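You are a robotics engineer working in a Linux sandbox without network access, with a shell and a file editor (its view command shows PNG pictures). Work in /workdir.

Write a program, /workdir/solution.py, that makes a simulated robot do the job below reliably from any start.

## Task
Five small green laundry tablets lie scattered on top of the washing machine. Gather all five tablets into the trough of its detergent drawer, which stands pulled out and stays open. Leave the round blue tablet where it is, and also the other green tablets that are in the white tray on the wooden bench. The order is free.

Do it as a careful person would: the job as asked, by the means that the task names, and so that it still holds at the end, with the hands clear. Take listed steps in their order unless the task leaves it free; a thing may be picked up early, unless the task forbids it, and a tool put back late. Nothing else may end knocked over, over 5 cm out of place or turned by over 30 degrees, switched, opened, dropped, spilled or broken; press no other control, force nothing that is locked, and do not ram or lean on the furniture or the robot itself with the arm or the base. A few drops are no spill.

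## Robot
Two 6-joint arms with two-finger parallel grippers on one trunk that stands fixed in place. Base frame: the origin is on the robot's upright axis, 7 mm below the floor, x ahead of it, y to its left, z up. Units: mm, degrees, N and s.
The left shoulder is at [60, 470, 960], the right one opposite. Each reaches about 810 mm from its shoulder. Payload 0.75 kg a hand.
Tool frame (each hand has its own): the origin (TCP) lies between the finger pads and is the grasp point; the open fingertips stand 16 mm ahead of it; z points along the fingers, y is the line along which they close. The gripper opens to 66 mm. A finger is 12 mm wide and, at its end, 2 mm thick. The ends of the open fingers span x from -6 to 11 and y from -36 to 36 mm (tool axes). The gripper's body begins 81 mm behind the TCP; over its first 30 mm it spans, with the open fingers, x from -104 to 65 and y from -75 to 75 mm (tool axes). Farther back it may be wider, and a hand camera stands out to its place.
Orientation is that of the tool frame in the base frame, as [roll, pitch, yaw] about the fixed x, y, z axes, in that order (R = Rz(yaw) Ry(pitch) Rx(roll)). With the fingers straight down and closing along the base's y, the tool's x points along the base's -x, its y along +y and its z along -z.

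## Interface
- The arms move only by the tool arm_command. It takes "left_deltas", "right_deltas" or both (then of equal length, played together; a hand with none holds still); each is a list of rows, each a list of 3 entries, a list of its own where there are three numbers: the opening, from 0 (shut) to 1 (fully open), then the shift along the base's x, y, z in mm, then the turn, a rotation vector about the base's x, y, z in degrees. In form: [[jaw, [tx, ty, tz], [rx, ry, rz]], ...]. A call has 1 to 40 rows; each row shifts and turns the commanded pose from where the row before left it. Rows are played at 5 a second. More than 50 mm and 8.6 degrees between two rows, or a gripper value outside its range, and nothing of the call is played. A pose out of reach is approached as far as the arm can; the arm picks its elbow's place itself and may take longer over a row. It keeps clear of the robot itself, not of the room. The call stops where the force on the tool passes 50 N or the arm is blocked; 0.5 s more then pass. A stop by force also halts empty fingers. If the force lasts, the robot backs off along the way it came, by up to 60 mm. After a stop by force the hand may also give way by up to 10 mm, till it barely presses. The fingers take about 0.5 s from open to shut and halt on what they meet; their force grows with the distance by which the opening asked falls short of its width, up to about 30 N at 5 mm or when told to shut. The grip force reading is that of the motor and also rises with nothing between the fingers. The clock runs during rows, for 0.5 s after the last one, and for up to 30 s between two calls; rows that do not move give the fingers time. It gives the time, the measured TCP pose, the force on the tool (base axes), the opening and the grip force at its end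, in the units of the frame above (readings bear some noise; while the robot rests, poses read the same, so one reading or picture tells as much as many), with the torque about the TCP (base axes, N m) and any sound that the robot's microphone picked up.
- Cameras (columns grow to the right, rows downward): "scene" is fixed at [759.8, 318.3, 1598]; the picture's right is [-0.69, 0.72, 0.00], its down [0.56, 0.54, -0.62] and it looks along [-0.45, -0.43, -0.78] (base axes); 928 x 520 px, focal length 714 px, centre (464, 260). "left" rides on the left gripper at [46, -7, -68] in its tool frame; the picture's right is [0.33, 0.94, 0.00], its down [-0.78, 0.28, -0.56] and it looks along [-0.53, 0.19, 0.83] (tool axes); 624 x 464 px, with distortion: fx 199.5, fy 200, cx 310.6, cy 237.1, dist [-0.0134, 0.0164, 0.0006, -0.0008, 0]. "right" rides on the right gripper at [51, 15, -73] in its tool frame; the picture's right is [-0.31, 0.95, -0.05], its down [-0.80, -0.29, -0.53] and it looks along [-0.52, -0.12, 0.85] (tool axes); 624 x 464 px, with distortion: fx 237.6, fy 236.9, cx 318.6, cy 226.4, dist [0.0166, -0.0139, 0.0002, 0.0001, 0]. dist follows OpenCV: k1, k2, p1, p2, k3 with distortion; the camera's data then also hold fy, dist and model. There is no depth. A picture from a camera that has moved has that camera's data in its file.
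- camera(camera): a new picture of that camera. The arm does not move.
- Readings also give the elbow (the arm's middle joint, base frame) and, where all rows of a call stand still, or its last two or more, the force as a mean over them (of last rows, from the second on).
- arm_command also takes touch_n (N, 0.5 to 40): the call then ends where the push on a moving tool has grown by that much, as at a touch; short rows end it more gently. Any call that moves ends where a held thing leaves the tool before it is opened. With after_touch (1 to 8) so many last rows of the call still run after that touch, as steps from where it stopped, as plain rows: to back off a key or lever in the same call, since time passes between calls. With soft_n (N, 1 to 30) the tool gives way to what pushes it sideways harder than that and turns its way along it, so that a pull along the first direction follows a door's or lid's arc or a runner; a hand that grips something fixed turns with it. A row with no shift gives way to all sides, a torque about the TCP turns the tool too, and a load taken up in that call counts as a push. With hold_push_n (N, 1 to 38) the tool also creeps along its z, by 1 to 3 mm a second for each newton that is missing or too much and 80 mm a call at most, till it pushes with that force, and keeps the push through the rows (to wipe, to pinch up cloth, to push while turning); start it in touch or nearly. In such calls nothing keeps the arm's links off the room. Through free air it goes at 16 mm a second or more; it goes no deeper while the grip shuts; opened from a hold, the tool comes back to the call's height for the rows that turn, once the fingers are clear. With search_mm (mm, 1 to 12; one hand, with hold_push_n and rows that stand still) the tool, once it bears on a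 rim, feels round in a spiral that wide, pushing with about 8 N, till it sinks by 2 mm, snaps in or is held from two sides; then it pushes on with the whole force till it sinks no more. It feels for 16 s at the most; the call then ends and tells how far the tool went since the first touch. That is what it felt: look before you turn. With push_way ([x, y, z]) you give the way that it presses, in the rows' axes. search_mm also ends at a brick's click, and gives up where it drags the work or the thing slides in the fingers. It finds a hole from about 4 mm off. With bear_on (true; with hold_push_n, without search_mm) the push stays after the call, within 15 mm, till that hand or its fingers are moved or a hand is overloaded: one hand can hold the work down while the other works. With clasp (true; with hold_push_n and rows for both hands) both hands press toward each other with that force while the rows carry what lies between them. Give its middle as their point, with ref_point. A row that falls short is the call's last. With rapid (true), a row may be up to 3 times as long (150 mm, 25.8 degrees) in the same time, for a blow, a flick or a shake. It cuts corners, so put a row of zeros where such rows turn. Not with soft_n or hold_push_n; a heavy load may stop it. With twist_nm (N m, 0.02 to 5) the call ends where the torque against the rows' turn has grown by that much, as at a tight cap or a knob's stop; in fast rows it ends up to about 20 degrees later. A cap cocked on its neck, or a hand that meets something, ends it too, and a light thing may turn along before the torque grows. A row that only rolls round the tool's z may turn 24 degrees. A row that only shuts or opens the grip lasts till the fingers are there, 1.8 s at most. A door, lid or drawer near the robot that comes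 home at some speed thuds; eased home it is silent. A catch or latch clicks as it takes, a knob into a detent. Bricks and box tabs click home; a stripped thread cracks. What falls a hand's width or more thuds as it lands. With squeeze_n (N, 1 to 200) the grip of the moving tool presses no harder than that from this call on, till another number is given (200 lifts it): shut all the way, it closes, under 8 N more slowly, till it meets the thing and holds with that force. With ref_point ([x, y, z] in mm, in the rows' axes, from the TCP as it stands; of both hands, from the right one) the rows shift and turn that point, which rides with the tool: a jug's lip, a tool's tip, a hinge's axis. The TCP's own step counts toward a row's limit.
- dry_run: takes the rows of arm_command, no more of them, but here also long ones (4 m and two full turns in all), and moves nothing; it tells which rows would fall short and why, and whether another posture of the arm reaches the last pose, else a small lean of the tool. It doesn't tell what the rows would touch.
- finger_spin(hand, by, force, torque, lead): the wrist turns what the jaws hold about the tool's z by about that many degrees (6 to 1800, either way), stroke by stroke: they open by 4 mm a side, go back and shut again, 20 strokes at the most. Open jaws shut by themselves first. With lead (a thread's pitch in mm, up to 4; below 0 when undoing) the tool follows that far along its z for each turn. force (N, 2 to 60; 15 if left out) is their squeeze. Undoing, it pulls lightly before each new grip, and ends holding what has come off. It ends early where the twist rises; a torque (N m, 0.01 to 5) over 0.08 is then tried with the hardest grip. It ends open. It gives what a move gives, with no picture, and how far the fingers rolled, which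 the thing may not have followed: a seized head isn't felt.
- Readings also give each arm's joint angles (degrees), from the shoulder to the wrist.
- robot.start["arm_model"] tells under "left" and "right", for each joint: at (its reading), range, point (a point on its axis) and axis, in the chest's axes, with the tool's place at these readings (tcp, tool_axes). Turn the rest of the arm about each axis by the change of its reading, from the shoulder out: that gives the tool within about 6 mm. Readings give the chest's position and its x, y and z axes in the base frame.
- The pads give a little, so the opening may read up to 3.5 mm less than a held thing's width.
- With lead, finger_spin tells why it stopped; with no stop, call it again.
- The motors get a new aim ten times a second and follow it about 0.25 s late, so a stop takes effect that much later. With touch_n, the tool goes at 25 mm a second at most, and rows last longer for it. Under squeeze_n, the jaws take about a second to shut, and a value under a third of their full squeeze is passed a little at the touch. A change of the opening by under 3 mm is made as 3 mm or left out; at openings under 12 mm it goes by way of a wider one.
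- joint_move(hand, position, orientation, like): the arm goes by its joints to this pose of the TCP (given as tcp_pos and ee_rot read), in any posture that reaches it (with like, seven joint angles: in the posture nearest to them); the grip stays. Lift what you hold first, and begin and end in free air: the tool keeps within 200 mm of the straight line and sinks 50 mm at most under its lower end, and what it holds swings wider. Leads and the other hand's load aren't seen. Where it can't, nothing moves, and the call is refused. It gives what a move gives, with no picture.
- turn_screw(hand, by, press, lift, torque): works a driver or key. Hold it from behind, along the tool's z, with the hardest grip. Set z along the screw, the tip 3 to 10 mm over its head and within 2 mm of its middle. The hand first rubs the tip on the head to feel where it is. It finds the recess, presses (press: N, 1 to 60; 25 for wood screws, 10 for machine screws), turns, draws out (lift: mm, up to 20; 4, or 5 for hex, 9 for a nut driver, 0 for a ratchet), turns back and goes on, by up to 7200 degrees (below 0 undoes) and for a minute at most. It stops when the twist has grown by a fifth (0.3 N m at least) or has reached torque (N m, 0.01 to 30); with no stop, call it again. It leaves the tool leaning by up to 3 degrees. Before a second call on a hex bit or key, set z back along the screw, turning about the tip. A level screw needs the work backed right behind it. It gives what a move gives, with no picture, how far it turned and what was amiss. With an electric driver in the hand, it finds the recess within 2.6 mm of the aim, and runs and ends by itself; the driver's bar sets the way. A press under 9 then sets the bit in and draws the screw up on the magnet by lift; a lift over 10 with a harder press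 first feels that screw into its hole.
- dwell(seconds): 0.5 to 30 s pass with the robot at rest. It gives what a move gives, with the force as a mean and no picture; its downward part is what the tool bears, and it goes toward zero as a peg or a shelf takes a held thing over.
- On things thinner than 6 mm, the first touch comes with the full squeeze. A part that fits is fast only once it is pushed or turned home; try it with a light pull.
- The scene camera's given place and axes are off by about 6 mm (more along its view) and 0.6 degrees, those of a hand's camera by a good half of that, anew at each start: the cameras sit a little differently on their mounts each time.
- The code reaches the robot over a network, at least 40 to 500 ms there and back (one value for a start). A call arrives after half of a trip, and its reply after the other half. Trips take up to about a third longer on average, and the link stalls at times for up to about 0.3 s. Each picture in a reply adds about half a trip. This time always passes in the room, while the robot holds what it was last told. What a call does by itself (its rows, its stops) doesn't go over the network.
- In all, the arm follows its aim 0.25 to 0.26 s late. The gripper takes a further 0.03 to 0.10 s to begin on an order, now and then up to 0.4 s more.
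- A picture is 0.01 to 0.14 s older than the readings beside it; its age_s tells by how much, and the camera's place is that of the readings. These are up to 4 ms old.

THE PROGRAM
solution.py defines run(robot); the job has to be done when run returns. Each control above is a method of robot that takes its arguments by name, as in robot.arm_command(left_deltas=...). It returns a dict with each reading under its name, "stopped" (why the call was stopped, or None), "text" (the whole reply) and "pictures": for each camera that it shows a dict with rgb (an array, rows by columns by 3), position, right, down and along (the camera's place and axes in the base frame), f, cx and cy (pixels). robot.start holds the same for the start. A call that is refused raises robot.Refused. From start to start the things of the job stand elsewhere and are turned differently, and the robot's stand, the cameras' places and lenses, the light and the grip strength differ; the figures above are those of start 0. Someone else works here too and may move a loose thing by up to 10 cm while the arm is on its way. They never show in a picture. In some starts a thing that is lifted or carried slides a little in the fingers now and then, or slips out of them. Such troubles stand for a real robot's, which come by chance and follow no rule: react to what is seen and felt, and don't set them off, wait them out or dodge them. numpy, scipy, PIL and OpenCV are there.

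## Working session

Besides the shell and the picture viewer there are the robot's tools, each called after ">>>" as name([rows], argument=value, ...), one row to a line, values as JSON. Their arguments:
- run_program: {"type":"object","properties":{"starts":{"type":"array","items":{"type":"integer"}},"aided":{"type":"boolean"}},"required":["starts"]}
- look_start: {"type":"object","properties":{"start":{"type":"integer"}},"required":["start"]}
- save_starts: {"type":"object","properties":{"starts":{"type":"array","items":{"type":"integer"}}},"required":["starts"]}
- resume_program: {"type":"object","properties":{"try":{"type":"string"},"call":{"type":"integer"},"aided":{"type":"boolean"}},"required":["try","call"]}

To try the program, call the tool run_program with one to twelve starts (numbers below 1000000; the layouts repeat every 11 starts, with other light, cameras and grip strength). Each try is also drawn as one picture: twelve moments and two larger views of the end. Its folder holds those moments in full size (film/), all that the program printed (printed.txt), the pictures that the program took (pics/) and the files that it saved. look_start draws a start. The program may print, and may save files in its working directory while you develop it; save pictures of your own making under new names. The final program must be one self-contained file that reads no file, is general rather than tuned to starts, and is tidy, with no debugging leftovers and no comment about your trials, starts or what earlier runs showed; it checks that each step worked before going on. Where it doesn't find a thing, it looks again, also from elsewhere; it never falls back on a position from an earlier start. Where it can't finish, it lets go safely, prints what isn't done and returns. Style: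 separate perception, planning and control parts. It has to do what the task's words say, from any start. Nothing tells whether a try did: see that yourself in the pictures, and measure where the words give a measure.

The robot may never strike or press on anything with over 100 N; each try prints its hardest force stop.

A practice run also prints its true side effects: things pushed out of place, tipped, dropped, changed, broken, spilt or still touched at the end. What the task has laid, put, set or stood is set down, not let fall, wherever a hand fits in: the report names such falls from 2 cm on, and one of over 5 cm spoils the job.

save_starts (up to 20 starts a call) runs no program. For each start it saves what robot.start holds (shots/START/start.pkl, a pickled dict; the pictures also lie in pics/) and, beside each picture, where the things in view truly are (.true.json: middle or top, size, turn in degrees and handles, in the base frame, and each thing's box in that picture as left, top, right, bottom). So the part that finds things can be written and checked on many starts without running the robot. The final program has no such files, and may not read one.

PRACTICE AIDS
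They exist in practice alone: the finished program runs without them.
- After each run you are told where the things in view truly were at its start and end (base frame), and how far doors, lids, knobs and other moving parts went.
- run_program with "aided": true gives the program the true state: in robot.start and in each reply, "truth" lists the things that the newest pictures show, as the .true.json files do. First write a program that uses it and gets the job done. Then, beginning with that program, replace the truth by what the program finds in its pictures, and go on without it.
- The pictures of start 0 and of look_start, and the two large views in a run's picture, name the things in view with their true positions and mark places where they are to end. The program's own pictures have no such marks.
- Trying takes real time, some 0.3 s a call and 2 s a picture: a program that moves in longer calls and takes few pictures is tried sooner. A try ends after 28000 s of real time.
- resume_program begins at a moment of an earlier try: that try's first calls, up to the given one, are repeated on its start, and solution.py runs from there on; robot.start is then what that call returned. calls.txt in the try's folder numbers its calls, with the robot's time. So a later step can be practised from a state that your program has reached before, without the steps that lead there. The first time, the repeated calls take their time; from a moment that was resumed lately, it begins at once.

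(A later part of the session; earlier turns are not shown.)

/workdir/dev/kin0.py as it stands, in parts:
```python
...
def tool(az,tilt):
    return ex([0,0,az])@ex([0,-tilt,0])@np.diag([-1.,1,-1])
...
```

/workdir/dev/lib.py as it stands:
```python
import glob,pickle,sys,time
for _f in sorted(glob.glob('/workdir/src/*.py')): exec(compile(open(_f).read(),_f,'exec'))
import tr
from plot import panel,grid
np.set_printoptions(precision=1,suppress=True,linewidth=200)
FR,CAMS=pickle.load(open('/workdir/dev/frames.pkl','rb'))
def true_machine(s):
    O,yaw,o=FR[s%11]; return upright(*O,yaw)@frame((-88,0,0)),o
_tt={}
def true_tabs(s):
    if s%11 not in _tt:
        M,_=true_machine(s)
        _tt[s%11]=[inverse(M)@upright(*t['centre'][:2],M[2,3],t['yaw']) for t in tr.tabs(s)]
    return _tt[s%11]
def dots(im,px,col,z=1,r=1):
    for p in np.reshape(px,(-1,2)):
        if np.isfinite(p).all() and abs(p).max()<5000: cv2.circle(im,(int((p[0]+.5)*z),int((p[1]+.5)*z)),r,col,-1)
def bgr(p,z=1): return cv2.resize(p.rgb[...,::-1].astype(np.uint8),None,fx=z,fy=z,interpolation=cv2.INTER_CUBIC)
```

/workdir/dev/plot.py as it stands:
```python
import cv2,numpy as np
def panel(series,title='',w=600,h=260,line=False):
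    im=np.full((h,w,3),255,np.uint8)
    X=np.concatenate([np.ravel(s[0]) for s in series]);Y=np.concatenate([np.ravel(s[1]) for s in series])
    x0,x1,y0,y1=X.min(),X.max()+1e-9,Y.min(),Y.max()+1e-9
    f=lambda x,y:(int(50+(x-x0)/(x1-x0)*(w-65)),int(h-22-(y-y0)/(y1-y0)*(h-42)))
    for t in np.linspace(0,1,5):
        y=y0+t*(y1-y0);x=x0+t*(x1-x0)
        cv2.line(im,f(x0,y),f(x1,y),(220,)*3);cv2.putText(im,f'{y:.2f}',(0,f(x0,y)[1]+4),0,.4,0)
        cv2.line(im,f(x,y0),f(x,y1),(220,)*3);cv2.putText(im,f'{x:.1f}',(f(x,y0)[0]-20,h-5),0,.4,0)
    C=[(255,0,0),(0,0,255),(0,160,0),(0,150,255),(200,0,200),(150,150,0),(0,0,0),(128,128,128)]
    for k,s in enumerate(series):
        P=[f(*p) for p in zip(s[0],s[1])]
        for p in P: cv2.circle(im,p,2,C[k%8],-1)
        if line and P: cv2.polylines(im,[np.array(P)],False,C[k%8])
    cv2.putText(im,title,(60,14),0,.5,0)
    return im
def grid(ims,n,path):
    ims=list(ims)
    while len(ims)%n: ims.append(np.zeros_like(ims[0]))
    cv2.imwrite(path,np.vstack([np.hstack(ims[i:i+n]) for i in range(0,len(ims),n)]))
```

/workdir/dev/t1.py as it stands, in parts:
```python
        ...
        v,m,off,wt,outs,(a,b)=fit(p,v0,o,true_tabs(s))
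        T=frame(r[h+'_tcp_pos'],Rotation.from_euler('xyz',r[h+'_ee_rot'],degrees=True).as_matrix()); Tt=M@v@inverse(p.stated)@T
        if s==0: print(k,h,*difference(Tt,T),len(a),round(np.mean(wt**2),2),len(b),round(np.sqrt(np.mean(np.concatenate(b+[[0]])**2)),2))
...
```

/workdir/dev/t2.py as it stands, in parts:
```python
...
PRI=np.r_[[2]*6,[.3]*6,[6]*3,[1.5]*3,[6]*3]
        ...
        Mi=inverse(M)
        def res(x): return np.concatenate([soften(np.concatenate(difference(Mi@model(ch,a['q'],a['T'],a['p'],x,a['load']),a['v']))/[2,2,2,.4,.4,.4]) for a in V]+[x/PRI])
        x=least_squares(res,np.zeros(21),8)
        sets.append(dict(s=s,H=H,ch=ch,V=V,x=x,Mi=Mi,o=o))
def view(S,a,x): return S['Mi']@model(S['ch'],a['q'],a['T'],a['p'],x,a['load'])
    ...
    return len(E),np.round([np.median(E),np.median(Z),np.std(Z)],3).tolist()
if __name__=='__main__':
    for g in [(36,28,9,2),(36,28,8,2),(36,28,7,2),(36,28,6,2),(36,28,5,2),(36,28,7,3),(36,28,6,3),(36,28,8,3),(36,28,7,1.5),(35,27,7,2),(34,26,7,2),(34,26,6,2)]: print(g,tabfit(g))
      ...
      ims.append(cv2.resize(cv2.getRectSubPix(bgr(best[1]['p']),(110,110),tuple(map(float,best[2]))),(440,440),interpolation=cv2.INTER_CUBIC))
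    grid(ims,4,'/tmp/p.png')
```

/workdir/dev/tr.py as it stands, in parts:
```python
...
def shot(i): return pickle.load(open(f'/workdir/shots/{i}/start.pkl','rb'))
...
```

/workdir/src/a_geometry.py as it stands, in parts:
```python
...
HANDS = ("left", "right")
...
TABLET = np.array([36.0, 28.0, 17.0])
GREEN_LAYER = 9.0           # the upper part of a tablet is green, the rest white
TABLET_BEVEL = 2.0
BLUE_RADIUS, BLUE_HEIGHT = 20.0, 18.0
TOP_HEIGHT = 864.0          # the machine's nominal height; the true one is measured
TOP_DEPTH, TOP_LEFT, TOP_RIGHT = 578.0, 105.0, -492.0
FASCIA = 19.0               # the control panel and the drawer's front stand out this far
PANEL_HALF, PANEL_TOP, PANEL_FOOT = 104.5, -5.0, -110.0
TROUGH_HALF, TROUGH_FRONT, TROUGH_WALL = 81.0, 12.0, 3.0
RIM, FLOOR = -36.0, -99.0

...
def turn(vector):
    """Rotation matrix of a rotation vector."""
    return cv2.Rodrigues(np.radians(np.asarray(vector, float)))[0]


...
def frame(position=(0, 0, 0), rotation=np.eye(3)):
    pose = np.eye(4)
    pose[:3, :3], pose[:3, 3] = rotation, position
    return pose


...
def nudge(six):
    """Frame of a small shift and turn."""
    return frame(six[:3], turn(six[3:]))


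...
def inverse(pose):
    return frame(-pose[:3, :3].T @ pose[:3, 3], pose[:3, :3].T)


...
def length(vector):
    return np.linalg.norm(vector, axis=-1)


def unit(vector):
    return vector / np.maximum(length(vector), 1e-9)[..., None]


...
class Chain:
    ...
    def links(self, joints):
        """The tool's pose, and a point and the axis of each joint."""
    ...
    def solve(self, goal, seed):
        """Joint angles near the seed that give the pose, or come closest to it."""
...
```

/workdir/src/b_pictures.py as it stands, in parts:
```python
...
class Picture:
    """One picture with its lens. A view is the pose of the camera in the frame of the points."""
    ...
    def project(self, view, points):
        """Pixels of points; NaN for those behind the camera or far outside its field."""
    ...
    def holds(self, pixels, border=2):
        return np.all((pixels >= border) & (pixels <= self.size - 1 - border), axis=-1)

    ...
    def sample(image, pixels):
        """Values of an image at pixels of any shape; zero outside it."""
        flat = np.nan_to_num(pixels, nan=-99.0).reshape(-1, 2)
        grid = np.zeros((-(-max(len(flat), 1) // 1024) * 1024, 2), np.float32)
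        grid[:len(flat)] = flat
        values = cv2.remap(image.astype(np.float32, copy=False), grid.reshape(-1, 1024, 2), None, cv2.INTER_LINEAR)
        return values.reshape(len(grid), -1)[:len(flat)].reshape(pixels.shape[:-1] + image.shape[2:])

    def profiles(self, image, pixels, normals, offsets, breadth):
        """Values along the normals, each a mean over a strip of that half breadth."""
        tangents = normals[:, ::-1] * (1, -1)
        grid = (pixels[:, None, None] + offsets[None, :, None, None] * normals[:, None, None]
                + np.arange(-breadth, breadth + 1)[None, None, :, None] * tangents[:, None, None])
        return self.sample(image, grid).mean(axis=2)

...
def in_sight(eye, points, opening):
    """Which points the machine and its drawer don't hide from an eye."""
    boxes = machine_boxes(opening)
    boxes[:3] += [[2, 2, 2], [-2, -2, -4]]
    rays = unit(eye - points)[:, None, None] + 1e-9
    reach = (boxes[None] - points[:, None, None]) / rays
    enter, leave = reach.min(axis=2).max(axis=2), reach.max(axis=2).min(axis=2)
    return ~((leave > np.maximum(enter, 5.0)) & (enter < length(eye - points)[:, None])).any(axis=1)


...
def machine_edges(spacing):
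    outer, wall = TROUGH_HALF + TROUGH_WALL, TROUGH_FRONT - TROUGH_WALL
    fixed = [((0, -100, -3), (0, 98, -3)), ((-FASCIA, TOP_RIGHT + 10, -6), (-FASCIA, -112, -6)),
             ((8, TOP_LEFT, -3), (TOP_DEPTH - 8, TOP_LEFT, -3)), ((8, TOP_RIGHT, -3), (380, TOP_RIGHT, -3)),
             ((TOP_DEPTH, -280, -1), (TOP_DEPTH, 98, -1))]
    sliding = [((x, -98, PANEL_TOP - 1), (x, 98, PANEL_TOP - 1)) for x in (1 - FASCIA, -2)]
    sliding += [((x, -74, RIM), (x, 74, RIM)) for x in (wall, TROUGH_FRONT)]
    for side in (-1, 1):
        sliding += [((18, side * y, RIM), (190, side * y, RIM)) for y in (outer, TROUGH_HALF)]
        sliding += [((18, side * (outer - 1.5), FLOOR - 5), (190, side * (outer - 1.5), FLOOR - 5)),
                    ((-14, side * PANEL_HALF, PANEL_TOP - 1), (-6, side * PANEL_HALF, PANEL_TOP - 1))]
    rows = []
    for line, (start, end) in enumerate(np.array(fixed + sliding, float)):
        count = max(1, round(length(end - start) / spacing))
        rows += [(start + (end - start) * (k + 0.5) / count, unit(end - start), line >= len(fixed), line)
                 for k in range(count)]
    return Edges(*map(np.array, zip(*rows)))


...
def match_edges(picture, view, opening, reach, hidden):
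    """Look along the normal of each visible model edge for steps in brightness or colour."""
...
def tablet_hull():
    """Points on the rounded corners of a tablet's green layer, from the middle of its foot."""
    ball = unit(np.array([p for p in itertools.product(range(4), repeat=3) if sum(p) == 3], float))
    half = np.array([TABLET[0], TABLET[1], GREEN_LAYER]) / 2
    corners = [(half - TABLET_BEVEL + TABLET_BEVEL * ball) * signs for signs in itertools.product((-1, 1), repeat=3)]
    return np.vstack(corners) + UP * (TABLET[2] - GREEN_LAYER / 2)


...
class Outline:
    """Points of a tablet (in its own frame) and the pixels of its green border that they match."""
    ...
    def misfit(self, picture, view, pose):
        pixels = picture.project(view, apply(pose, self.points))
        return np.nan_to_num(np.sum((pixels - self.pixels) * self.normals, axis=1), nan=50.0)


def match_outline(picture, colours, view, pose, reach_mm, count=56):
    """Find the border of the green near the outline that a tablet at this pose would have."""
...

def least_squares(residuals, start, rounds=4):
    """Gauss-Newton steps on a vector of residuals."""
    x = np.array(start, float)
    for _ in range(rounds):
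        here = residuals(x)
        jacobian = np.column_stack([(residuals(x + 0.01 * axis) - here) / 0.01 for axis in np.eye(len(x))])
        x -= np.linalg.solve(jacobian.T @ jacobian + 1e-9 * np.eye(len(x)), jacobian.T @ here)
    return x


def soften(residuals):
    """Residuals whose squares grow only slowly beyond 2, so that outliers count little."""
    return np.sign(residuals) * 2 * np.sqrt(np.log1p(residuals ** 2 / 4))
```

```bash
cd /workdir/dev; sed -i 's/^GREEN_LAYER = 9.0/GREEN_LAYER = 8.0/; s/^TABLET_BEVEL = 2.0/TABLET_BEVEL = 3.4/' ../src/a_geometry.py; cat > t3.py <<'E'
from t2 import *
def bundle(S,sigs,ew,pri=PRI):
    x=S['x'];o=S['o']
    for sig in sigs:
        Ms=[]
        for a in S['V']:
            v=view(S,a,x);p=a['p'];m=match_edges(p,v,o,int(2.5*sig)+1,a['hid'])
            w=m.weights*np.exp(-m.offsets**2/2/sig**2); tot=w.sum(1); off=(w*m.offsets).sum(1)/(tot+1e-9); wt=np.sqrt(tot/(tot+.15))
            outs=[(t,match_outline(p,a['col'],v,t,sig*2)) for t in true_tabs(S['s'])]; outs=[(t,u) for t,u in outs if u]
            Ms.append((a,m,off,wt,outs))
        def parts(x):
            A=[];B=[]
            for a,m,off,wt,outs in Ms:
                v=view(S,a,x);p=a['p']
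                A.append((np.nan_to_num(np.sum((p.project(v,m.edges.at(o))-m.pixels)*m.normals,1))-off)*wt);B+=[u.misfit(p,v,t) for t,u in outs]
            return np.concatenate(A),np.concatenate(B)
        def res(x):
            a,b=parts(x);return np.r_[a/sig*ew,soften(b/sig),x/pri*4]
        x=least_squares(res,x,2)
    a,b=parts(x);print(S['s'],S['H'],x[:6],x[7:11].round(2).tolist(),x[12:18],x[18:],round(a.std(),2),round(np.median(abs(b))*1.48,2),np.percentile(abs(b),98).round(1))
    return x
def section(axis,span,A,B,drawer):
    acc=np.zeros((len(B),len(A)));cnt=acc+1e-9
    for S in sets:
      for a in S['V']:
        p=a['p'];v=view(S,a,S['x']);g=p.log.mean(2);gx=cv2.Sobel(g,-1,1,0)/8*(1-a['hid']);gy=cv2.Sobel(g,-1,0,1)/8*(1-a['hid'])
        t,b,aa=np.meshgrid(np.linspace(*span,10),B,A,indexing='ij');X=[aa,b];X.insert(axis,t);X=np.stack(X,-1)-[S['o']*drawer,0,0]
        if not p.holds(p.project(v,X[:,len(B)//2,len(A)//2])).any(): continue
        u=p.project(v,X);d=np.nan_to_num(unit(p.project(v,X+np.eye(3)[axis])-u))
        acc+=abs(np.clip(p.sample(gx,u)*d[...,1]-p.sample(gy,u)*d[...,0],-.06,.06).sum(0))
    im=cv2.applyColorMap((acc/acc.max()*255).astype(np.uint8),cv2.COLORMAP_INFERNO);im=cv2.resize(im,None,fx=4,fy=4)
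    for k,a in enumerate(A):
        if a%10==0: cv2.putText(im,str(int(a)),(4*k,10),0,.4,(255,)*3);im[::6,4*k+2]=200
    for k,b in enumerate(B):
        if b%10==0: cv2.putText(im,str(int(b)),(0,4*k),0,.4,(255,)*3);im[4*k+2,::6]=200
    i,j=np.unravel_index(acc.argmax(),acc.shape);cv2.putText(im,f'{A[j]} {B[i]}',(100,310),0,.6,(255,255,0))
    return im
if __name__=='__main__':
    for S in sets: S['x']=bundle(S,(3,2,1.5,1),.4)
    pickle.dump([S['x'] for S in sets],open('cal.pkl','wb'))
    r=np.arange(-20,20,.5);ims=[]
    for ax,sp,a,b,d in [(1,(-90,90),0,-3,0),(1,(-450,-120),-15,-6,0),(0,(20,300),105,-3,0),(0,(20,300),-492,-3,0),(1,(-280,90),578,-3,0),(1,(-90,90),-10,-6,1),(1,(-70,70),10,-36,1),(0,(20,150),82,-36,1),(0,(20,150),-82,-36,1),(0,(20,150),-82,-102,1),(0,(20,150),82,-102,1),(1,(-60,60),12,-100,1),(0,(-14,-6),104,-6,1),(0,(-14,-6),-104,-6,1),(0,(-14,-4),-107,-6,0)]: ims.append(section(ax,sp,a+r,b-r,d))
    grid(ims,5,'/tmp/p.png')
E
time python3 t3.py
```

```text
0 left [  0.1 -12.3  -2.5  -0.4   1.9   1. ] [1.18, 1.06, -0.0, 0.08] [-2.6 -0.3 11.8 -1.5  0.2 -0.5] [  1.8   5.5 -10.2] 0.74 1.92 4.5
0 right [  0.9 -14.8  -1.   -2.   -0.9   2.6] [1.44, 1.06, 0.08, -0.29] [ 2.2  2.7 10.5  2.1  0.1  0.2] [ 5.4  1.4 -6.6] 1.03 1.52 3.7
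8 left [-0.7 -4.3  0.2  0.9 -0.2  6.1] [0.47, 0.2, 0.0, -0.06] [ 0.4 -1.1  3.8  1.1  3.3 -1.7] [2.3 1.4 1.1] 0.66 1.89 5.8
8 right [ 0.2 -6.9  0.6 -0.4 -2.   2.5] [0.64, 0.39, -0.28, -0.22] [ 1.5 -2.2  2.9  0.3  0.1 -0.3] [-1.   0.2 -2.7] 0.96 1.47 4.1
14 left [ 0.5 -2.6 -2.3 -1.5 -0.8  0.5] [0.16, 1.02, -0.1, -0.65] [ 0.  -2.   1.5  0.7 -0.1 -0.3] [ 1.9 -1.3 -5. ] 0.82 0.89 2.1
14 right [  0.9 -14.6  -2.9  -1.5  -1.4   1.4] [1.39, 1.47, 0.23, -0.56] [-0.9 -4.5 15.2  1.4  1.  -0.6] [ 2.2  1.2 -8.8] 1.05 1.63 4.7
21 left [-0.9 -3.7 -2.   2.9 -0.9  1.3] [0.18, 1.05, -0.03, -0.62] [-3.5 -4.1  0.8  0.5  0.9 -0.4] [ 0.8 -0.9 -9.7] 0.68 1.0 2.3
21 right [  0.7 -11.   -1.6  -1.   -0.8   1. ] [1.04, 0.87, 0.32, -0.5] [ 1.5 -3.6 12.4  1.7  0.4 -0.9] [  0.7  -0.7 -10.7] 1.09 1.53 4.2
real	1m1.538s
user	0m58.630s
sys	0m2.882s
```

```bash
cd /workdir/dev; python3 - <<'E'
s=open('t2.py').read()
a=s.index('PRI=');b=s.index('sets=[]')
s=s[:a]+'''PRI=np.r_[[2]*6,[.3]*6,[6]*3,[1.5]*3,[6]*3,[.6]*6,[.1]*6]
_c={}
def model(ch,q,T,p,x,load):
    if id(p) not in _c: _c[id(p)]=ch.links(q)
    pose,pts,ax=_c[id(p)]
    w=(x[:6]+x[6:12]*load)@ax; d=np.radians(x[21:27]+x[27:33]*load)@np.cross(ax,pose[:3,3]-pts)+x[18:21]
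    return frame(T[:3,3]+d,turn(w)@T[:3,:3])@nudge(x[12:18])@inverse(T)@p.stated
'''+s[b:].replace('zeros(21)','zeros(33)')
open('t2.py','w').write(s)
s=open('t3.py').read().replace("x[18:],","x[18:21],x[21:27],x[28:32].round(2).tolist(),");open('t3.py','w').write(s)
E
time python3 t3.py
```

```text
0 left [ 0.1 -0.2 -0.2 -2.9  0.4  1.1] [-0.09, -0.01, -0.02, -0.0] [-3.3 -1.1  1.3 -1.6 -0.8 -0.6] [3.8 3.8 4.7] [ 0.2 -0.5  0.1 -0.1  0.3 -0. ] [0.06, 0.02, -0.0, 0.0] 0.54 1.25 4.1
0 right [ 0.8 -0.2 -0.2 -2.4  0.4  1.7] [0.02, 0.07, 0.11, -0.11] [-3.7  1.6  2.6 -0.4  0.1  0.9] [0.9 1.3 3.9] [ 0.7 -2.6 -0.2 -2.2 -0.4 -0. ] [0.32, 0.18, 0.01, -0.01] 0.67 0.67 2.3
8 left [-7.7 -0.  -0.   0.2  0.5 -0.4] [0.08, 0.07, -0.01, 0.02] [ 0.1 -2.6 -1.3 -2.7 -0.   0.4] [1.8 5.5 8.7] [-0.2 -1.1 -0.3  0.2  0.2 -0. ] [0.29, 0.07, -0.0, 0.0] 0.61 1.73 5.2
8 right [ 0.2 -0.2 -0.2 -0.6 -1.4  1.5] [0.05, 0.08, -0.04, -0.08] [ 0.7  1.4  1.2  0.1 -0.2  0.8] [-2.4 -1.2  1.7] [ 0.3 -2.1 -0.1 -0.4 -1.4  0. ] [0.24, 0.12, 0.01, -0.02] 0.68 0.66 2.4
14 left [ 0.7 -0.4 -0.4 -1.7 -0.2  1.5] [-0.01, 0.21, -0.11, -0.01] [3.  0.1 2.4 0.4 0.2 0.4] [-0.7 -1.1 -3.5] [ 0.4 -2.2 -0.1 -1.4 -1.  -0. ] [0.19, 0.21, -0.0, 0.0] 0.82 0.63 1.5
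14 right [ 0.6 -0.3 -0.3 -1.8 -0.8  0.1] [-0.01, 0.08, 0.03, -0.13] [-2.7  1.1  5.2 -0.2  0.2  0.2] [-6.4  1.7  0.1] [ 0.4 -2.2 -0.6 -1.4 -1.5 -0. ] [0.28, 0.13, 0.0, -0.01] 0.72 0.57 2.0
21 left [ 8.8 -0.6 -0.6  1.4 -0.1 -1.4] [0.23, -0.01, -0.0, 0.01] [  1.2 -10.4   1.3   3.   -0.    0.9] [-4.6  1.2 -0.8] [ 0.7 -0.2 -0.  -0.1  0.1 -0. ] [-0.02, 0.0, -0.0, 0.0] 0.61 1.22 2.4
21 right [ 0.5 -0.6 -0.6 -1.3  0.   0.1] [0.08, 0.02, 0.13, -0.14] [-1.2  1.1  8.5  0.1  0.3  0. ] [-1.4 -0.9  0.7] [ 0.6 -1.7 -0.4 -0.9 -0.7 -0. ] [0.2, 0.1, 0.02, -0.02] 0.78 0.55 1.7
real	0m56.615s
user	0m59.846s
sys	0m2.873s
```

```bash
cd /workdir/dev; python3 - <<'E'
s=open('t2.py').read()
a=s.index('PRI=');b=s.index('sets=[]')
s=s[:a]+'''PRI=np.r_[[1]*6,[.15]*6,[4]*3,[1.]*3,[6]*3,[3]*3]
_c={}
def model(ch,q,T,p,x,load):
    if id(p) not in _c: _c[id(p)]=ch.links(q)
    pose,pts,ax=_c[id(p)]
    dq=x[:6]+x[6:12]*load
    w=dq@ax+x[21:24]; d=np.radians(dq)@np.cross(ax,pose[:3,3]-pts)+x[18:21]
    return frame(T[:3,3]+d,turn(w)@T[:3,:3])@nudge(x[12:18])@inverse(T)@p.stated
'''+s[b:].replace('zeros(33)','zeros(24)')
open('t2.py','w').write(s)
s=open('t3.py').read().replace("x[21:27],x[28:32].round(2).tolist(),","x[21:],");open('t3.py','w').write(s)
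E
time python3 t3.py
```

```text
Traceback (most recent call last):
  File "/workdir/dev/t3.py", line 39, in <module>
    for S in sets: S['x']=bundle(S,(3,2,1.5,1),.4)
                          ~~~~~~^^^^^^^^^^^^^^^^^^
  File "/workdir/dev/t3.py", line 19, in bundle
    x=least_squares(res,x,2)
  File "/workdir/src/b_pictures.py", line 262, in least_squares
    here = residuals(x)
  File "/workdir/dev/t3.py", line 18, in res
    a,b=parts(x);return np.r_[a/sig*ew,soften(b/sig),x/pri*4]
        ~~~~~^^^
  File "/workdir/dev/t3.py", line 16, in parts
    return np.concatenate(A),np.concatenate(B)
                             ~~~~~~~~~~~~~~^^^
ValueError: need at least one array to concatenate

real	0m11.889s
user	0m9.487s
sys	0m2.410s
```

```bash
cd /workdir/dev; python3 - <<'E'
s=open('../src/b_pictures.py').read()
a=s.index('def least_squares')
s=s[:a]+'''def jacobian_of(residuals, x):
    here = residuals(x)
    return here, np.column_stack([(residuals(x + 0.01 * axis) - here) / 0.01 for axis in np.eye(len(x))])


def trust(residuals):
    """Factors that let residuals beyond 2 count less and less."""
    return 1 / np.sqrt(1 + residuals ** 2 / 4)


def robust_fit(residuals, start, spread, rounds=4):
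    """Gauss-Newton steps that discount outliers; the unknowns are zero, give or take their spread."""
    x, prior = np.array(start, float), np.diag(1 / np.square(spread))
    for _ in range(rounds):
        here, jacobian = jacobian_of(residuals, x)
        weighted = jacobian.T * trust(here) ** 2
        x -= np.linalg.solve(weighted @ jacobian + prior, weighted @ here + prior @ x)
    return x


'''
open('../src/b_pictures.py','w').write(s)
s=open('t2.py').read().replace("soften(np.conc","(np.conc").replace("for a in V]+[x/PRI])","for a in V])").replace("least_squares(res,np.zeros(24),8)","robust_fit(res,np.zeros(len(PRI)),PRI,10)");open('t2.py','w').write(s)
s=open('t3.py').read().replace("soften(b/sig),x/pri*4]","b/sig]").replace("least_squares(res,x,2)","robust_fit(res,x,pri/4,2)").replace("    r=np.arange(-20","    if len(sys.argv)>1: sys.exit()\n    r=np.arange(-20");open('t3.py','w').write(s)
E
time python3 t3.py
```

```text
0 left [-0.2  0.1  0.1  1.3  2.3  0.4] [0.0, -0.02, 0.0, -0.03] [-1.7 -1.6  0.   0.1 -0.  -0.4] [8.5 3.1 2.1] [-0.2  0.3  0.1] 0.77 0.32 0.9
0 right [ 0.8 -0.2  0.  -2.7  0.2  1.1] [0.04, 0.02, 0.03, -0.02] [-3.8  1.5  1.1 -0.4  0.1  1.1] [1.2 1.6 2.1] [ 0.4  0.1 -0.3] 0.75 0.42 1.2
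8 left [-0.1 -0.2 -0.1  0.1  0.7 -2.3] [0.01, 0.03, -0.01, 0.04] [-2.5 -1.   4.5  0.1 -0.   2.3] [ 2.1 -0.7 -0.3] [ 0.2  0.1 -0.3] 0.65 0.41 1.0
8 right [ 0.3 -0.2 -0.  -0.5 -1.4  1.2] [0.03, 0.07, 0.02, 0.01] [ 0.8  1.3  0.8  0.1 -0.3  1.3] [-2.9 -0.7  2.5] [-0.2 -0.2  0.1] 0.73 0.41 1.0
14 left [ 0.5 -0.3  0.  -1.6 -0.5  0.5] [0.03, 0.02, 0.0, 0.01] [ 3.2  0.5  2.3  0.5  0.2 -0.5] [-1.6 -1.6 -0.4] [ 0.2 -0.1 -0.2] 0.74 0.55 1.1
14 right [ 0.5  0.1 -0.4 -1.8 -1.1 -0. ] [0.03, -0.03, -0.01, 0.02] [-2.7  1.   4.1 -0.2  0.1  0.1] [-6.3  1.8 -0.6] [ 0.   0.1 -0.2] 0.73 0.4 1.1
21 left [-0.9 -0.6 -0.2  2.3 -0.5  1.1] [0.03, 0.05, 0.06, -0.03] [ 5.1 -2.4  3.4 -0.5  0.  -1. ] [-3.   0.5 -2.3] [-0.5  0.4  0.2] 0.78 0.48 1.2
21 right [ 0.6  0.1 -0.3 -1.2 -0.2 -0. ] [0.02, -0.03, 0.05, -0.03] [-1.1  1.   7.6  0.1  0.3  0. ] [-1.7 -0.2  0.8] [ 0.  -0.1 -0.1] 0.79 0.4 1.2
real	0m53.873s
user	0m57.711s
sys	0m2.706s
```

View /tmp/p.png

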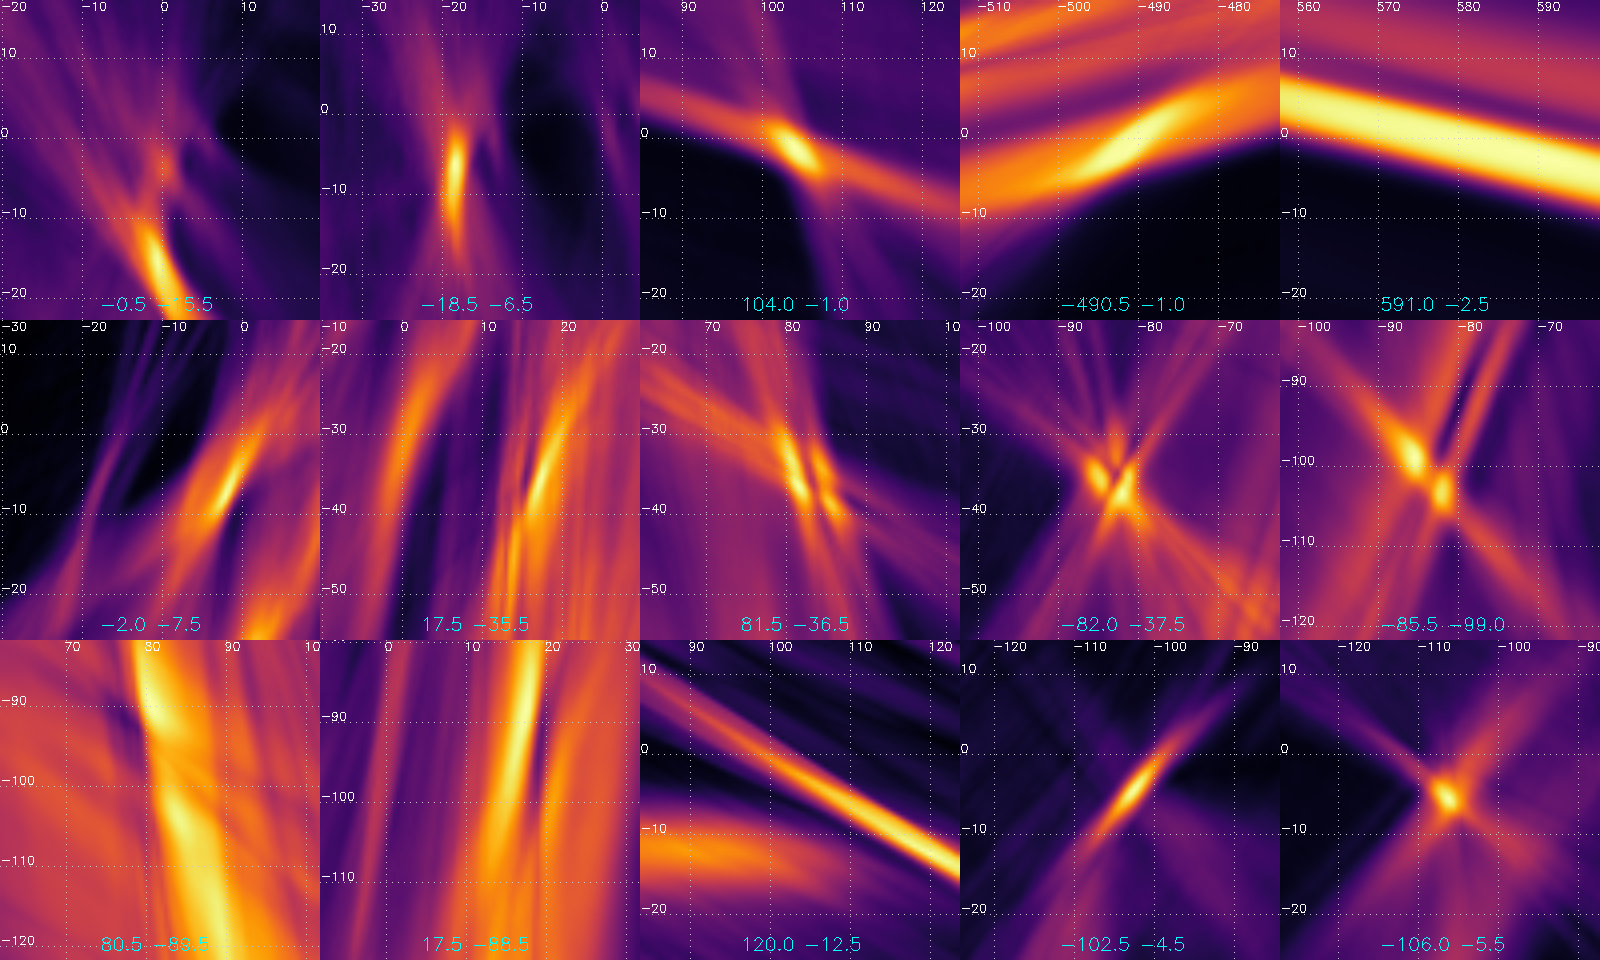

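```bash
cd /workdir/dev; cat > t4.py <<'E'
from lib import *
from scipy.optimize import least_squares as lsq
def pose_of(r,h): return frame(r[h+'_tcp_pos'],Rotation.from_euler('xyz',r[h+'_ee_rot'],degrees=True).as_matrix())
def lines(g):
    # per finger: tip edge, upper edge, lower inner edge
    L=[]
    for s in(-1,1):
        a=np.array([g[0],s*g[1],g[2]]);b=np.array([g[3],s*g[1],g[2]+g[4]])
        L+=[(a+(b-a)*.2,a+(b-a)*.8),(b+np.array([g[5],0,-1])*5,b+np.array([g[5],0,-1])*35),(a+[0,s*g[8],0]+np.array([g[6],s*g[7],-1])*3,a+[0,s*g[8],0]+np.array([g[6],s*g[7],-1])*22)]
    P=np.concatenate([np.linspace(a,b,8) for a,b in L]);W=np.concatenate([[unit(b-a)]*8 for a,b in L]);return P,W
if __name__=='__main__':
  V=[]
  for s in range(60):
    st=tr.shot(s)
    for h in HANDS:
        p=Picture(st['pictures'][h]);V.append((p,inverse(pose_of(st,h))@p.stated))
  ims=[]
  # mean darkness on planes of the tool frame
  def sl(X):
    acc=0;n=1e-9
    for p,v in V:
        px=p.project(v,X);ok=p.holds(px);acc=acc+p.sample(p.dark,px)*ok;n=n+ok
    return acc/n
  A=np.arange(-30,90,.5);B=np.arange(-90,30,.5);a,b=np.meshgrid(A,B)
  for name,f in [('y=34 (x,z)',lambda:sl(np.stack([a,a*0+34,b],-1))),('x=0 (y,z)',lambda:sl(np.stack([a*0,a,b],-1))),('x=face (y,z)',lambda:sl(np.stack([6+(16-b)*.17,a,b],-1)))]:
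    im=cv2.resize(cv2.applyColorMap((f()*255).astype(np.uint8),cv2.COLORMAP_JET),None,fx=2.5,fy=2.5)
    for k,t in enumerate(A):
        if t%10==0: cv2.putText(im,str(int(t)),(int(2.5*k),10),0,.4,(255,)*3);im[::6,int(2.5*k+1)]=200
    for k,t in enumerate(B):
        if t%10==0: cv2.putText(im,str(int(t)),(0,int(2.5*k)),0,.4,(255,)*3);im[int(2.5*k+1),::6]=200
    cv2.putText(im,name,(300,590),0,.6,(255,)*3);ims.append(im)
  P,W=lines([6,33,16,-6,0,-.15,.15,.4,2])
  for p,v in V[2:8:2]:
    im=bgr(p,2);dots(im,p.project(v,P),(0,0,255),2);ims.append(im[150:750,300:900])
  grid(ims,3,'/tmp/p.png')
E
python3 t4.py && echo ok
```

```text
ok
```

View /tmp/p.png

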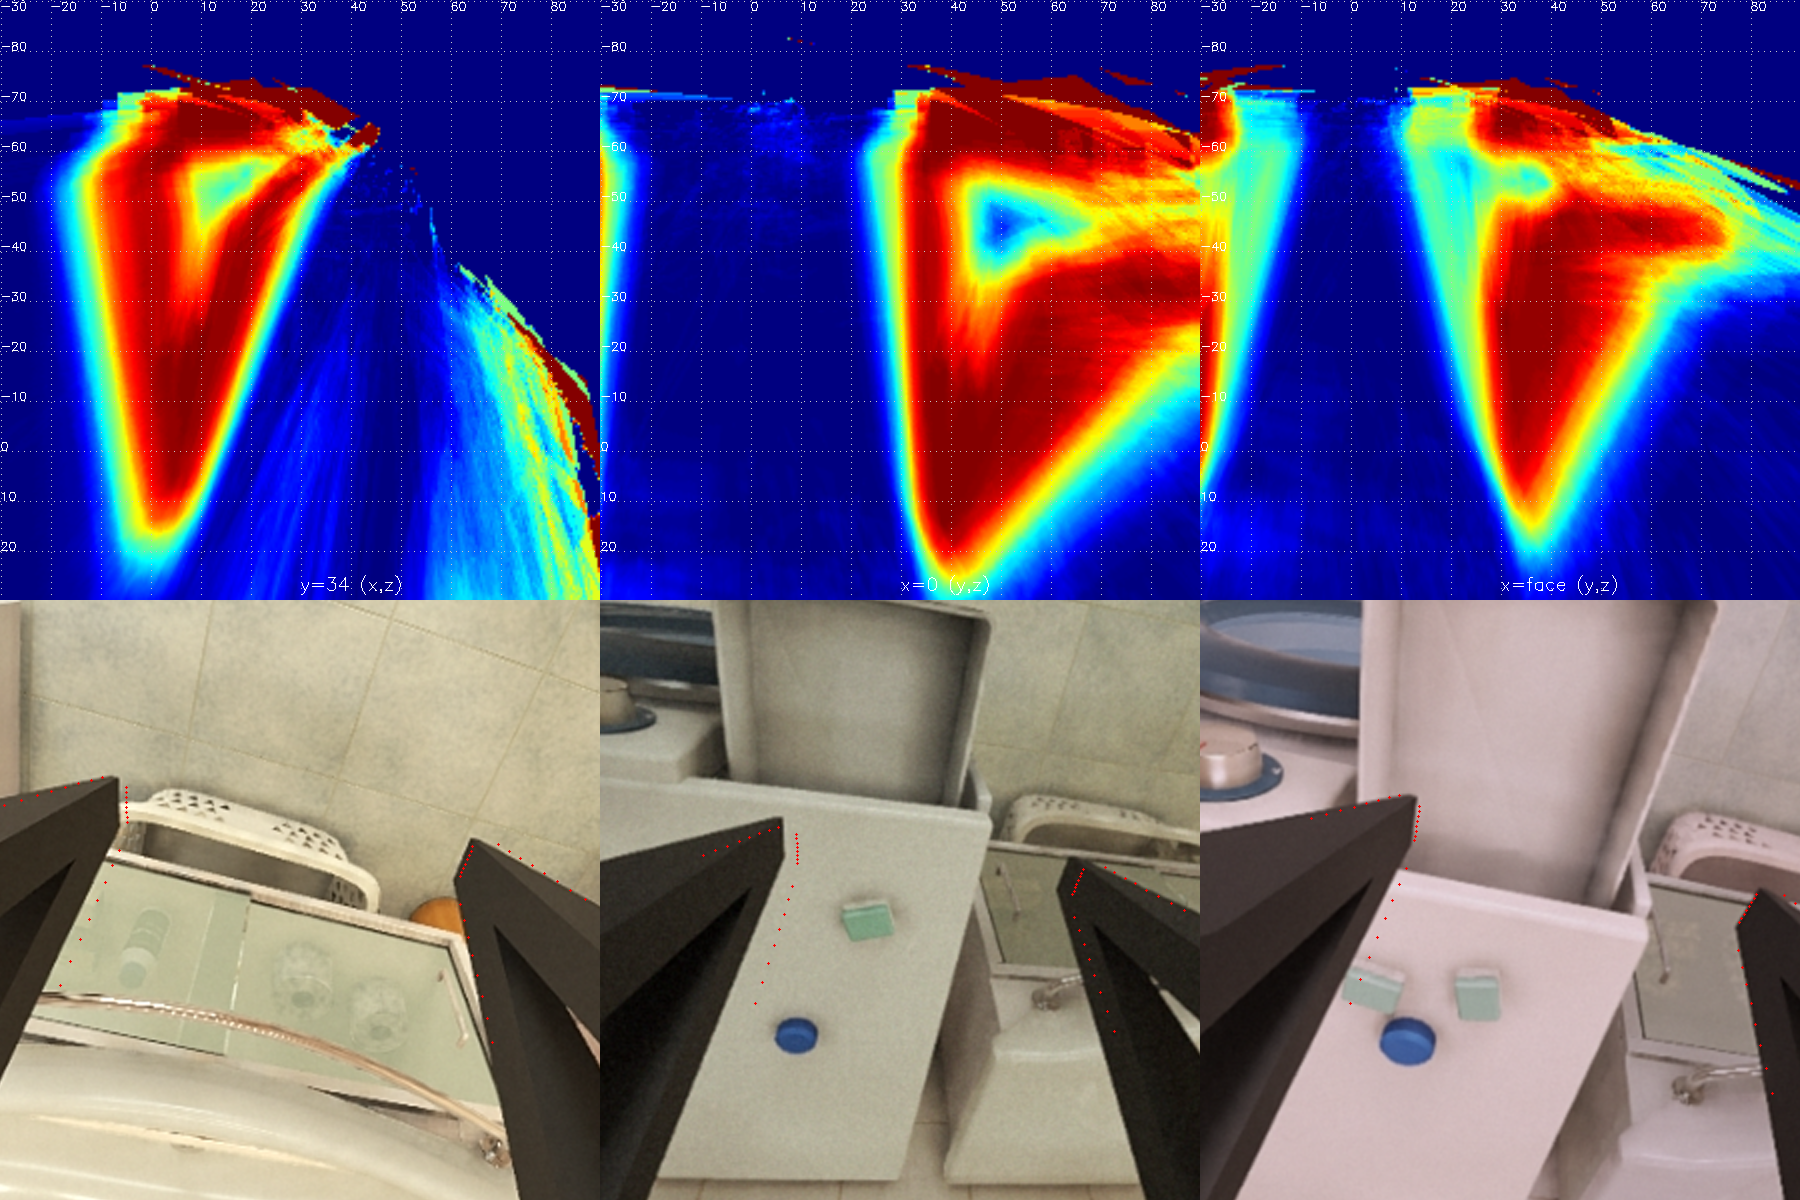

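```bash
cd /workdir/dev; python3 - <<'E'
s=open('../src/a_geometry.py').read()
s=s.replace("578.0, 105.0, -492.0","580.0, 104.0, -492.0").replace("FASCIA = 19.0","FASCIA = 18.5").replace("104.5, -5.0, -110.0","104.0, -5.0, -110.0").replace("81.0, 12.0, 3.0","81.7, 17.0, 3.3").replace("-36.0, -99.0","-36.3, -99.0")
open('../src/a_geometry.py','w').write(s)
s=open('../src/b_pictures.py').read()
a=s.index('    fixed = [');b=s.index('    rows = []')
s=s[:a]+'''    fixed = [((0.5, -100, -3), (0.5, 98, -3)), ((-0.5, -80, -15.5), (-0.5, 80, -15.5)),
             ((-FASCIA, TOP_RIGHT + 10, -6.5), (-FASCIA, -112, -6.5)),
             ((8, TOP_LEFT, -1.5), (TOP_DEPTH - 8, TOP_LEFT, -1.5)), ((8, TOP_RIGHT, -1.7), (380, TOP_RIGHT, -1.7)),
             ((TOP_DEPTH, -280, -0.3), (TOP_DEPTH, 98, -0.3))]
    sliding = [((x, -98, -6.5), (x, 98, -6.5)) for x in (-FASCIA, -2)]
    sliding += [((x, -74, RIM), (x, 74, RIM)) for x in (wall, TROUGH_FRONT)]
    for side in (-1, 1):
        sliding += [((24, side * y, RIM), (190, side * y, RIM)) for y in (outer, TROUGH_HALF)]
        sliding += [((24, side * outer, FLOOR), (190, side * outer, FLOOR)),
                    ((-14, side * PANEL_HALF, -6), (-6, side * PANEL_HALF, -6))]
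'''+s[b:]
s=s.replace('''    boxes[:3] += [[2, 2, 2], [-2, -2, -4]]
''','''    boxes[:3] += [[0.5, 2, 2], [-2, -2, -4]]
''')
a=s.index('def jacobian_of')
s=s[:a]+'''def finger_edges(shape=(6.0, 33.0, 16.0, -6.0, -0.1, 0.3, 0.3, 2.0)):
    """Points on the outline of the open fingers as the hand's camera sees it, and the way it runs."""
    points, ways = [], []
    for side in (-1, 1):
        near, far = np.array([shape[0], side * shape[1], shape[2]]), np.array([shape[3], side * shape[1], shape[2]])
        back, pad = np.array([shape[5], side * shape[6], -1]), np.array([shape[4], 0, -1])
        ridge = near + (0, side * shape[7], 0)
        for start, end in ((ridge + 22 * back, ridge + 3 * back), (0.8 * near + 0.2 * far, 0.2 * near + 0.8 * far),
                           (far + 4 * pad, far + 45 * pad)):
            points.append(np.linspace(start, end, 8))
            ways += [side * unit(end - start)] * 8
    return np.vstack(points), np.array(ways)


def match_fingers(picture, mount):
    """Find the outline of the open fingers; mount is the camera's stated pose on the tool."""
    points, ways = finger_edges()
    pixels = picture.project(mount, points)
    normals = unit(picture.project(mount, points + ways) - pixels)[:, ::-1] * (-1, 1)
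    grey = picture.smooth.mean(axis=2)
    light = cv2.GaussianBlur((~picture.dark).astype(np.float32), (0, 0), 1.5)
    shifts = np.mgrid[-10:10.1:1, -10:10.1:1, -15:15.1:1.5].reshape(3, -1).T @ mount[:3, :3].T
    trials = picture.project(mount, points + shifts[:, None])
    contrast = picture.sample(light, trials + 2.5 * normals) - picture.sample(light, trials - 2.5 * normals)
    pixels = trials[contrast.sum(axis=1).argmax()]
    offsets = np.arange(-5, 5.01, 0.25)
    rise = np.maximum(np.gradient(picture.profiles(grey, pixels, normals, offsets, 1), axis=1), 1e-6) ** 2
    pixels = pixels + normals * (rise @ offsets / rise.sum(axis=1))[:, None]
    keep = ((picture.sample(grey, pixels + 4 * normals) > 1.8 * picture.sample(grey, pixels - 3 * normals))
            & picture.holds(pixels, 6))
    return Outline(points[keep], pixels[keep], normals[keep], keep.mean()) if keep.mean() > 0.6 else None


'''+s[a:]
open('../src/b_pictures.py','w').write(s)
E
cat >> lib.py <<'E'
def pose_of(r,h): return frame(r[h+'_tcp_pos'],Rotation.from_euler('xyz',r[h+'_ee_rot'],degrees=True).as_matrix())
E
cat > t4.py <<'E'
from lib import *
import lib
V=[]
for s in range(60):
    st=tr.shot(s)
    for h in HANDS:
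        p=Picture(st['pictures'][h]);V.append((p,inverse(pose_of(st,h))@p.stated))
g0=np.array(finger_edges.__defaults__[0]);g=g0.copy()
SP=np.array([2.5,2.5,4,.25,.25,.25])
for it in range(3):
    finger_edges.__defaults__=(g,);P=finger_edges()[0]
    H=np.diag(1/np.array([1,.3,1,1,1,1,1,1])**2);b=H@(g-g0);X=[];R=[]
    for p,v in V:
        u=match_fingers(p,v)
        if not u: continue
        idx=[length(P-q).argmin() for q in u.points]
        x=robust_fit(lambda x:u.misfit(p,v@nudge(x),np.eye(4))/1,np.zeros(6),SP,8);X.append(x)
        r,J=jacobian_of(lambda y:Outline(finger_edges(y[6:])[0][idx],u.pixels,u.normals,1).misfit(p,v@nudge(y[:6]),np.eye(4)),np.r_[x,g]);R.append(r.std())
        J=J*trust(r)[:,None];r=r*trust(r);A=J.T@J;A[:6,:6]+=np.diag(1/SP**2);c=J.T@r;c[:6]+=x/SP**2
        K=A[6:,:6]@np.linalg.inv(A[:6,:6]);H=H+A[6:,6:]-K@A[:6,6:];b=b+c[6:]-K@c[:6]
    g=g-np.linalg.solve(H,b);print(len(X),g.round(3).tolist(),np.median(R).round(2),np.max(R).round(2),np.mean(X,0),np.std(X,0).round(2).tolist(),np.abs(X).max(0))
E
time python3 t4.py
```

```text
120 [8.915, 32.482, 15.193, -2.237, -0.157, 0.259, 0.295, -2.03] 1.25 1.87 [ 0.4  0.6  1.2 -0.   0.   0. ] [1.95, 2.07, 3.72, 0.09, 0.46, 0.36] [5.2 7.5 9.  0.3 0.8 0.8]
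120 [9.775, 31.848, 14.048, -1.004, -0.168, 0.249, 0.312, -2.453] 0.66 1.61 [0.4 0.5 0.7 0.1 0.  0. ] [1.95, 1.98, 3.66, 0.09, 0.38, 0.62] [5.1 7.4 8.  0.3 0.6 1.2]
120 [10.156, 31.485, 13.251, -0.491, -0.17, 0.247, 0.315, -2.526] 0.66 1.47 [0.4 0.4 1.2 0.1 0.  0. ] [1.97, 1.95, 3.59, 0.09, 0.37, 0.65] [5.2 7.3 8.3 0.3 0.6 1.2]
real	0m20.034s
user	0m17.432s
sys	0m3.418s
```

```bash
cd /workdir/dev; python3 - <<'E'
s=open('../src/b_pictures.py').read()
s=s.replace("shape=(6.0, 33.0, 16.0, -6.0, -0.1, 0.3, 0.3, 2.0)","shape=(8.7, 33.0, 16.0, -2.7, -0.16, 0.17, 0.4, 1.0, 0.0, 0.0, 0.0)").replace("np.array([shape[4], 0, -1])","np.array([shape[4], side * shape[9], -1])").replace("near + (0, side * shape[7], 0)","near + (shape[8], side * shape[7], 0)").replace("np.array([shape[3], side * shape[1], shape[2]])","np.array([shape[3], side * shape[1], shape[2] + shape[10]])")
open('../src/b_pictures.py','w').write(s)
s=open('t4.py').read().replace("[1,.3,1,1,1,1,1,1]","[1,.003,.003,1,1,1,1,.3,1,1,.1]").replace("range(3)","range(4)").replace("R.append(r.std())","R.append(r.std());RR[int(v[1,3]>0)].append(r) if len(r)==48 else 0").replace("X=[];","X=[];RR=[[],[]];")+"print(np.mean(RR[0],0));print(np.mean(RR[1],0))\n"
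open('t4.py','w').write(s)
E
python3 t4.py
```

```text
120 [8.834, 33.0, 16.0, -2.116, -0.32, 0.193, 0.445, 1.743, -1.012, 0.078, -0.017] 0.92 1.55 [ 0.4  0.3 -0.   0.2  0.  -0. ] [1.97, 2.13, 3.73, 0.09, 0.41, 0.37] [5.1 7.3 8.8 0.4 0.7 0.9]
120 [8.58, 33.0, 16.0, -2.09, -0.352, 0.198, 0.449, 1.788, -0.805, 0.096, -0.003] 0.3 1.32 [ 0.4  0.1 -0.3  0.1  0.  -0. ] [2.02, 2.15, 3.74, 0.07, 0.12, 0.21] [4.6 7.2 9.2 0.3 0.3 0.6]
120 [8.491, 33.0, 16.0, -2.084, -0.353, 0.198, 0.451, 1.783, -0.717, 0.096, -0.011] 0.27 1.36 [ 0.5 -0.  -0.4  0.   0.   0. ] [2.09, 2.16, 3.88, 0.07, 0.07, 0.18] [ 4.5  7.  13.1  0.2  0.2  0.5]
120 [8.483, 33.0, 16.0, -2.084, -0.353, 0.198, 0.451, 1.781, -0.709, 0.096, -0.011] 0.27 1.36 [ 0.5 -0.  -0.4  0.   0.   0. ] [2.09, 2.16, 3.88, 0.07, 0.07, 0.18] [ 4.5  7.  13.1  0.2  0.2  0.5]
[ 0.1 -0.1  0.  -0.  -0.2 -0.1 -0.1 -0.1 -0.1 -0.1 -0.   0.1  0.  -0.  -0.  -0.1 -0.  -0.1  0.  -0.  -0.1 -0.  -0.2  0.  -0.1 -0.   0.  -0.1  0.1  0.1  0.1 -0.   0.1  0.   0.   0.   0.  -0.  -0.1
 -0.1 -0.  -0.  -0.1 -0.  -0.2 -0.1  0.   0.1]
[-0.  -0.   0.   0.   0.1  0.1  0.   0.1  0.  -0.1 -0.1  0.  -0.  -0.   0.   0.1 -0.1 -0.1 -0.   0.  -0.1  0.   0.  -0.  -0.   0.  -0.  -0.  -0.1 -0.1 -0.2 -0.1  0.1  0.1  0.1  0.   0.  -0.  -0.
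 -0.  -0.  -0.  -0.  -0.1 -0.1 -0.  -0.1 -0. ]
```

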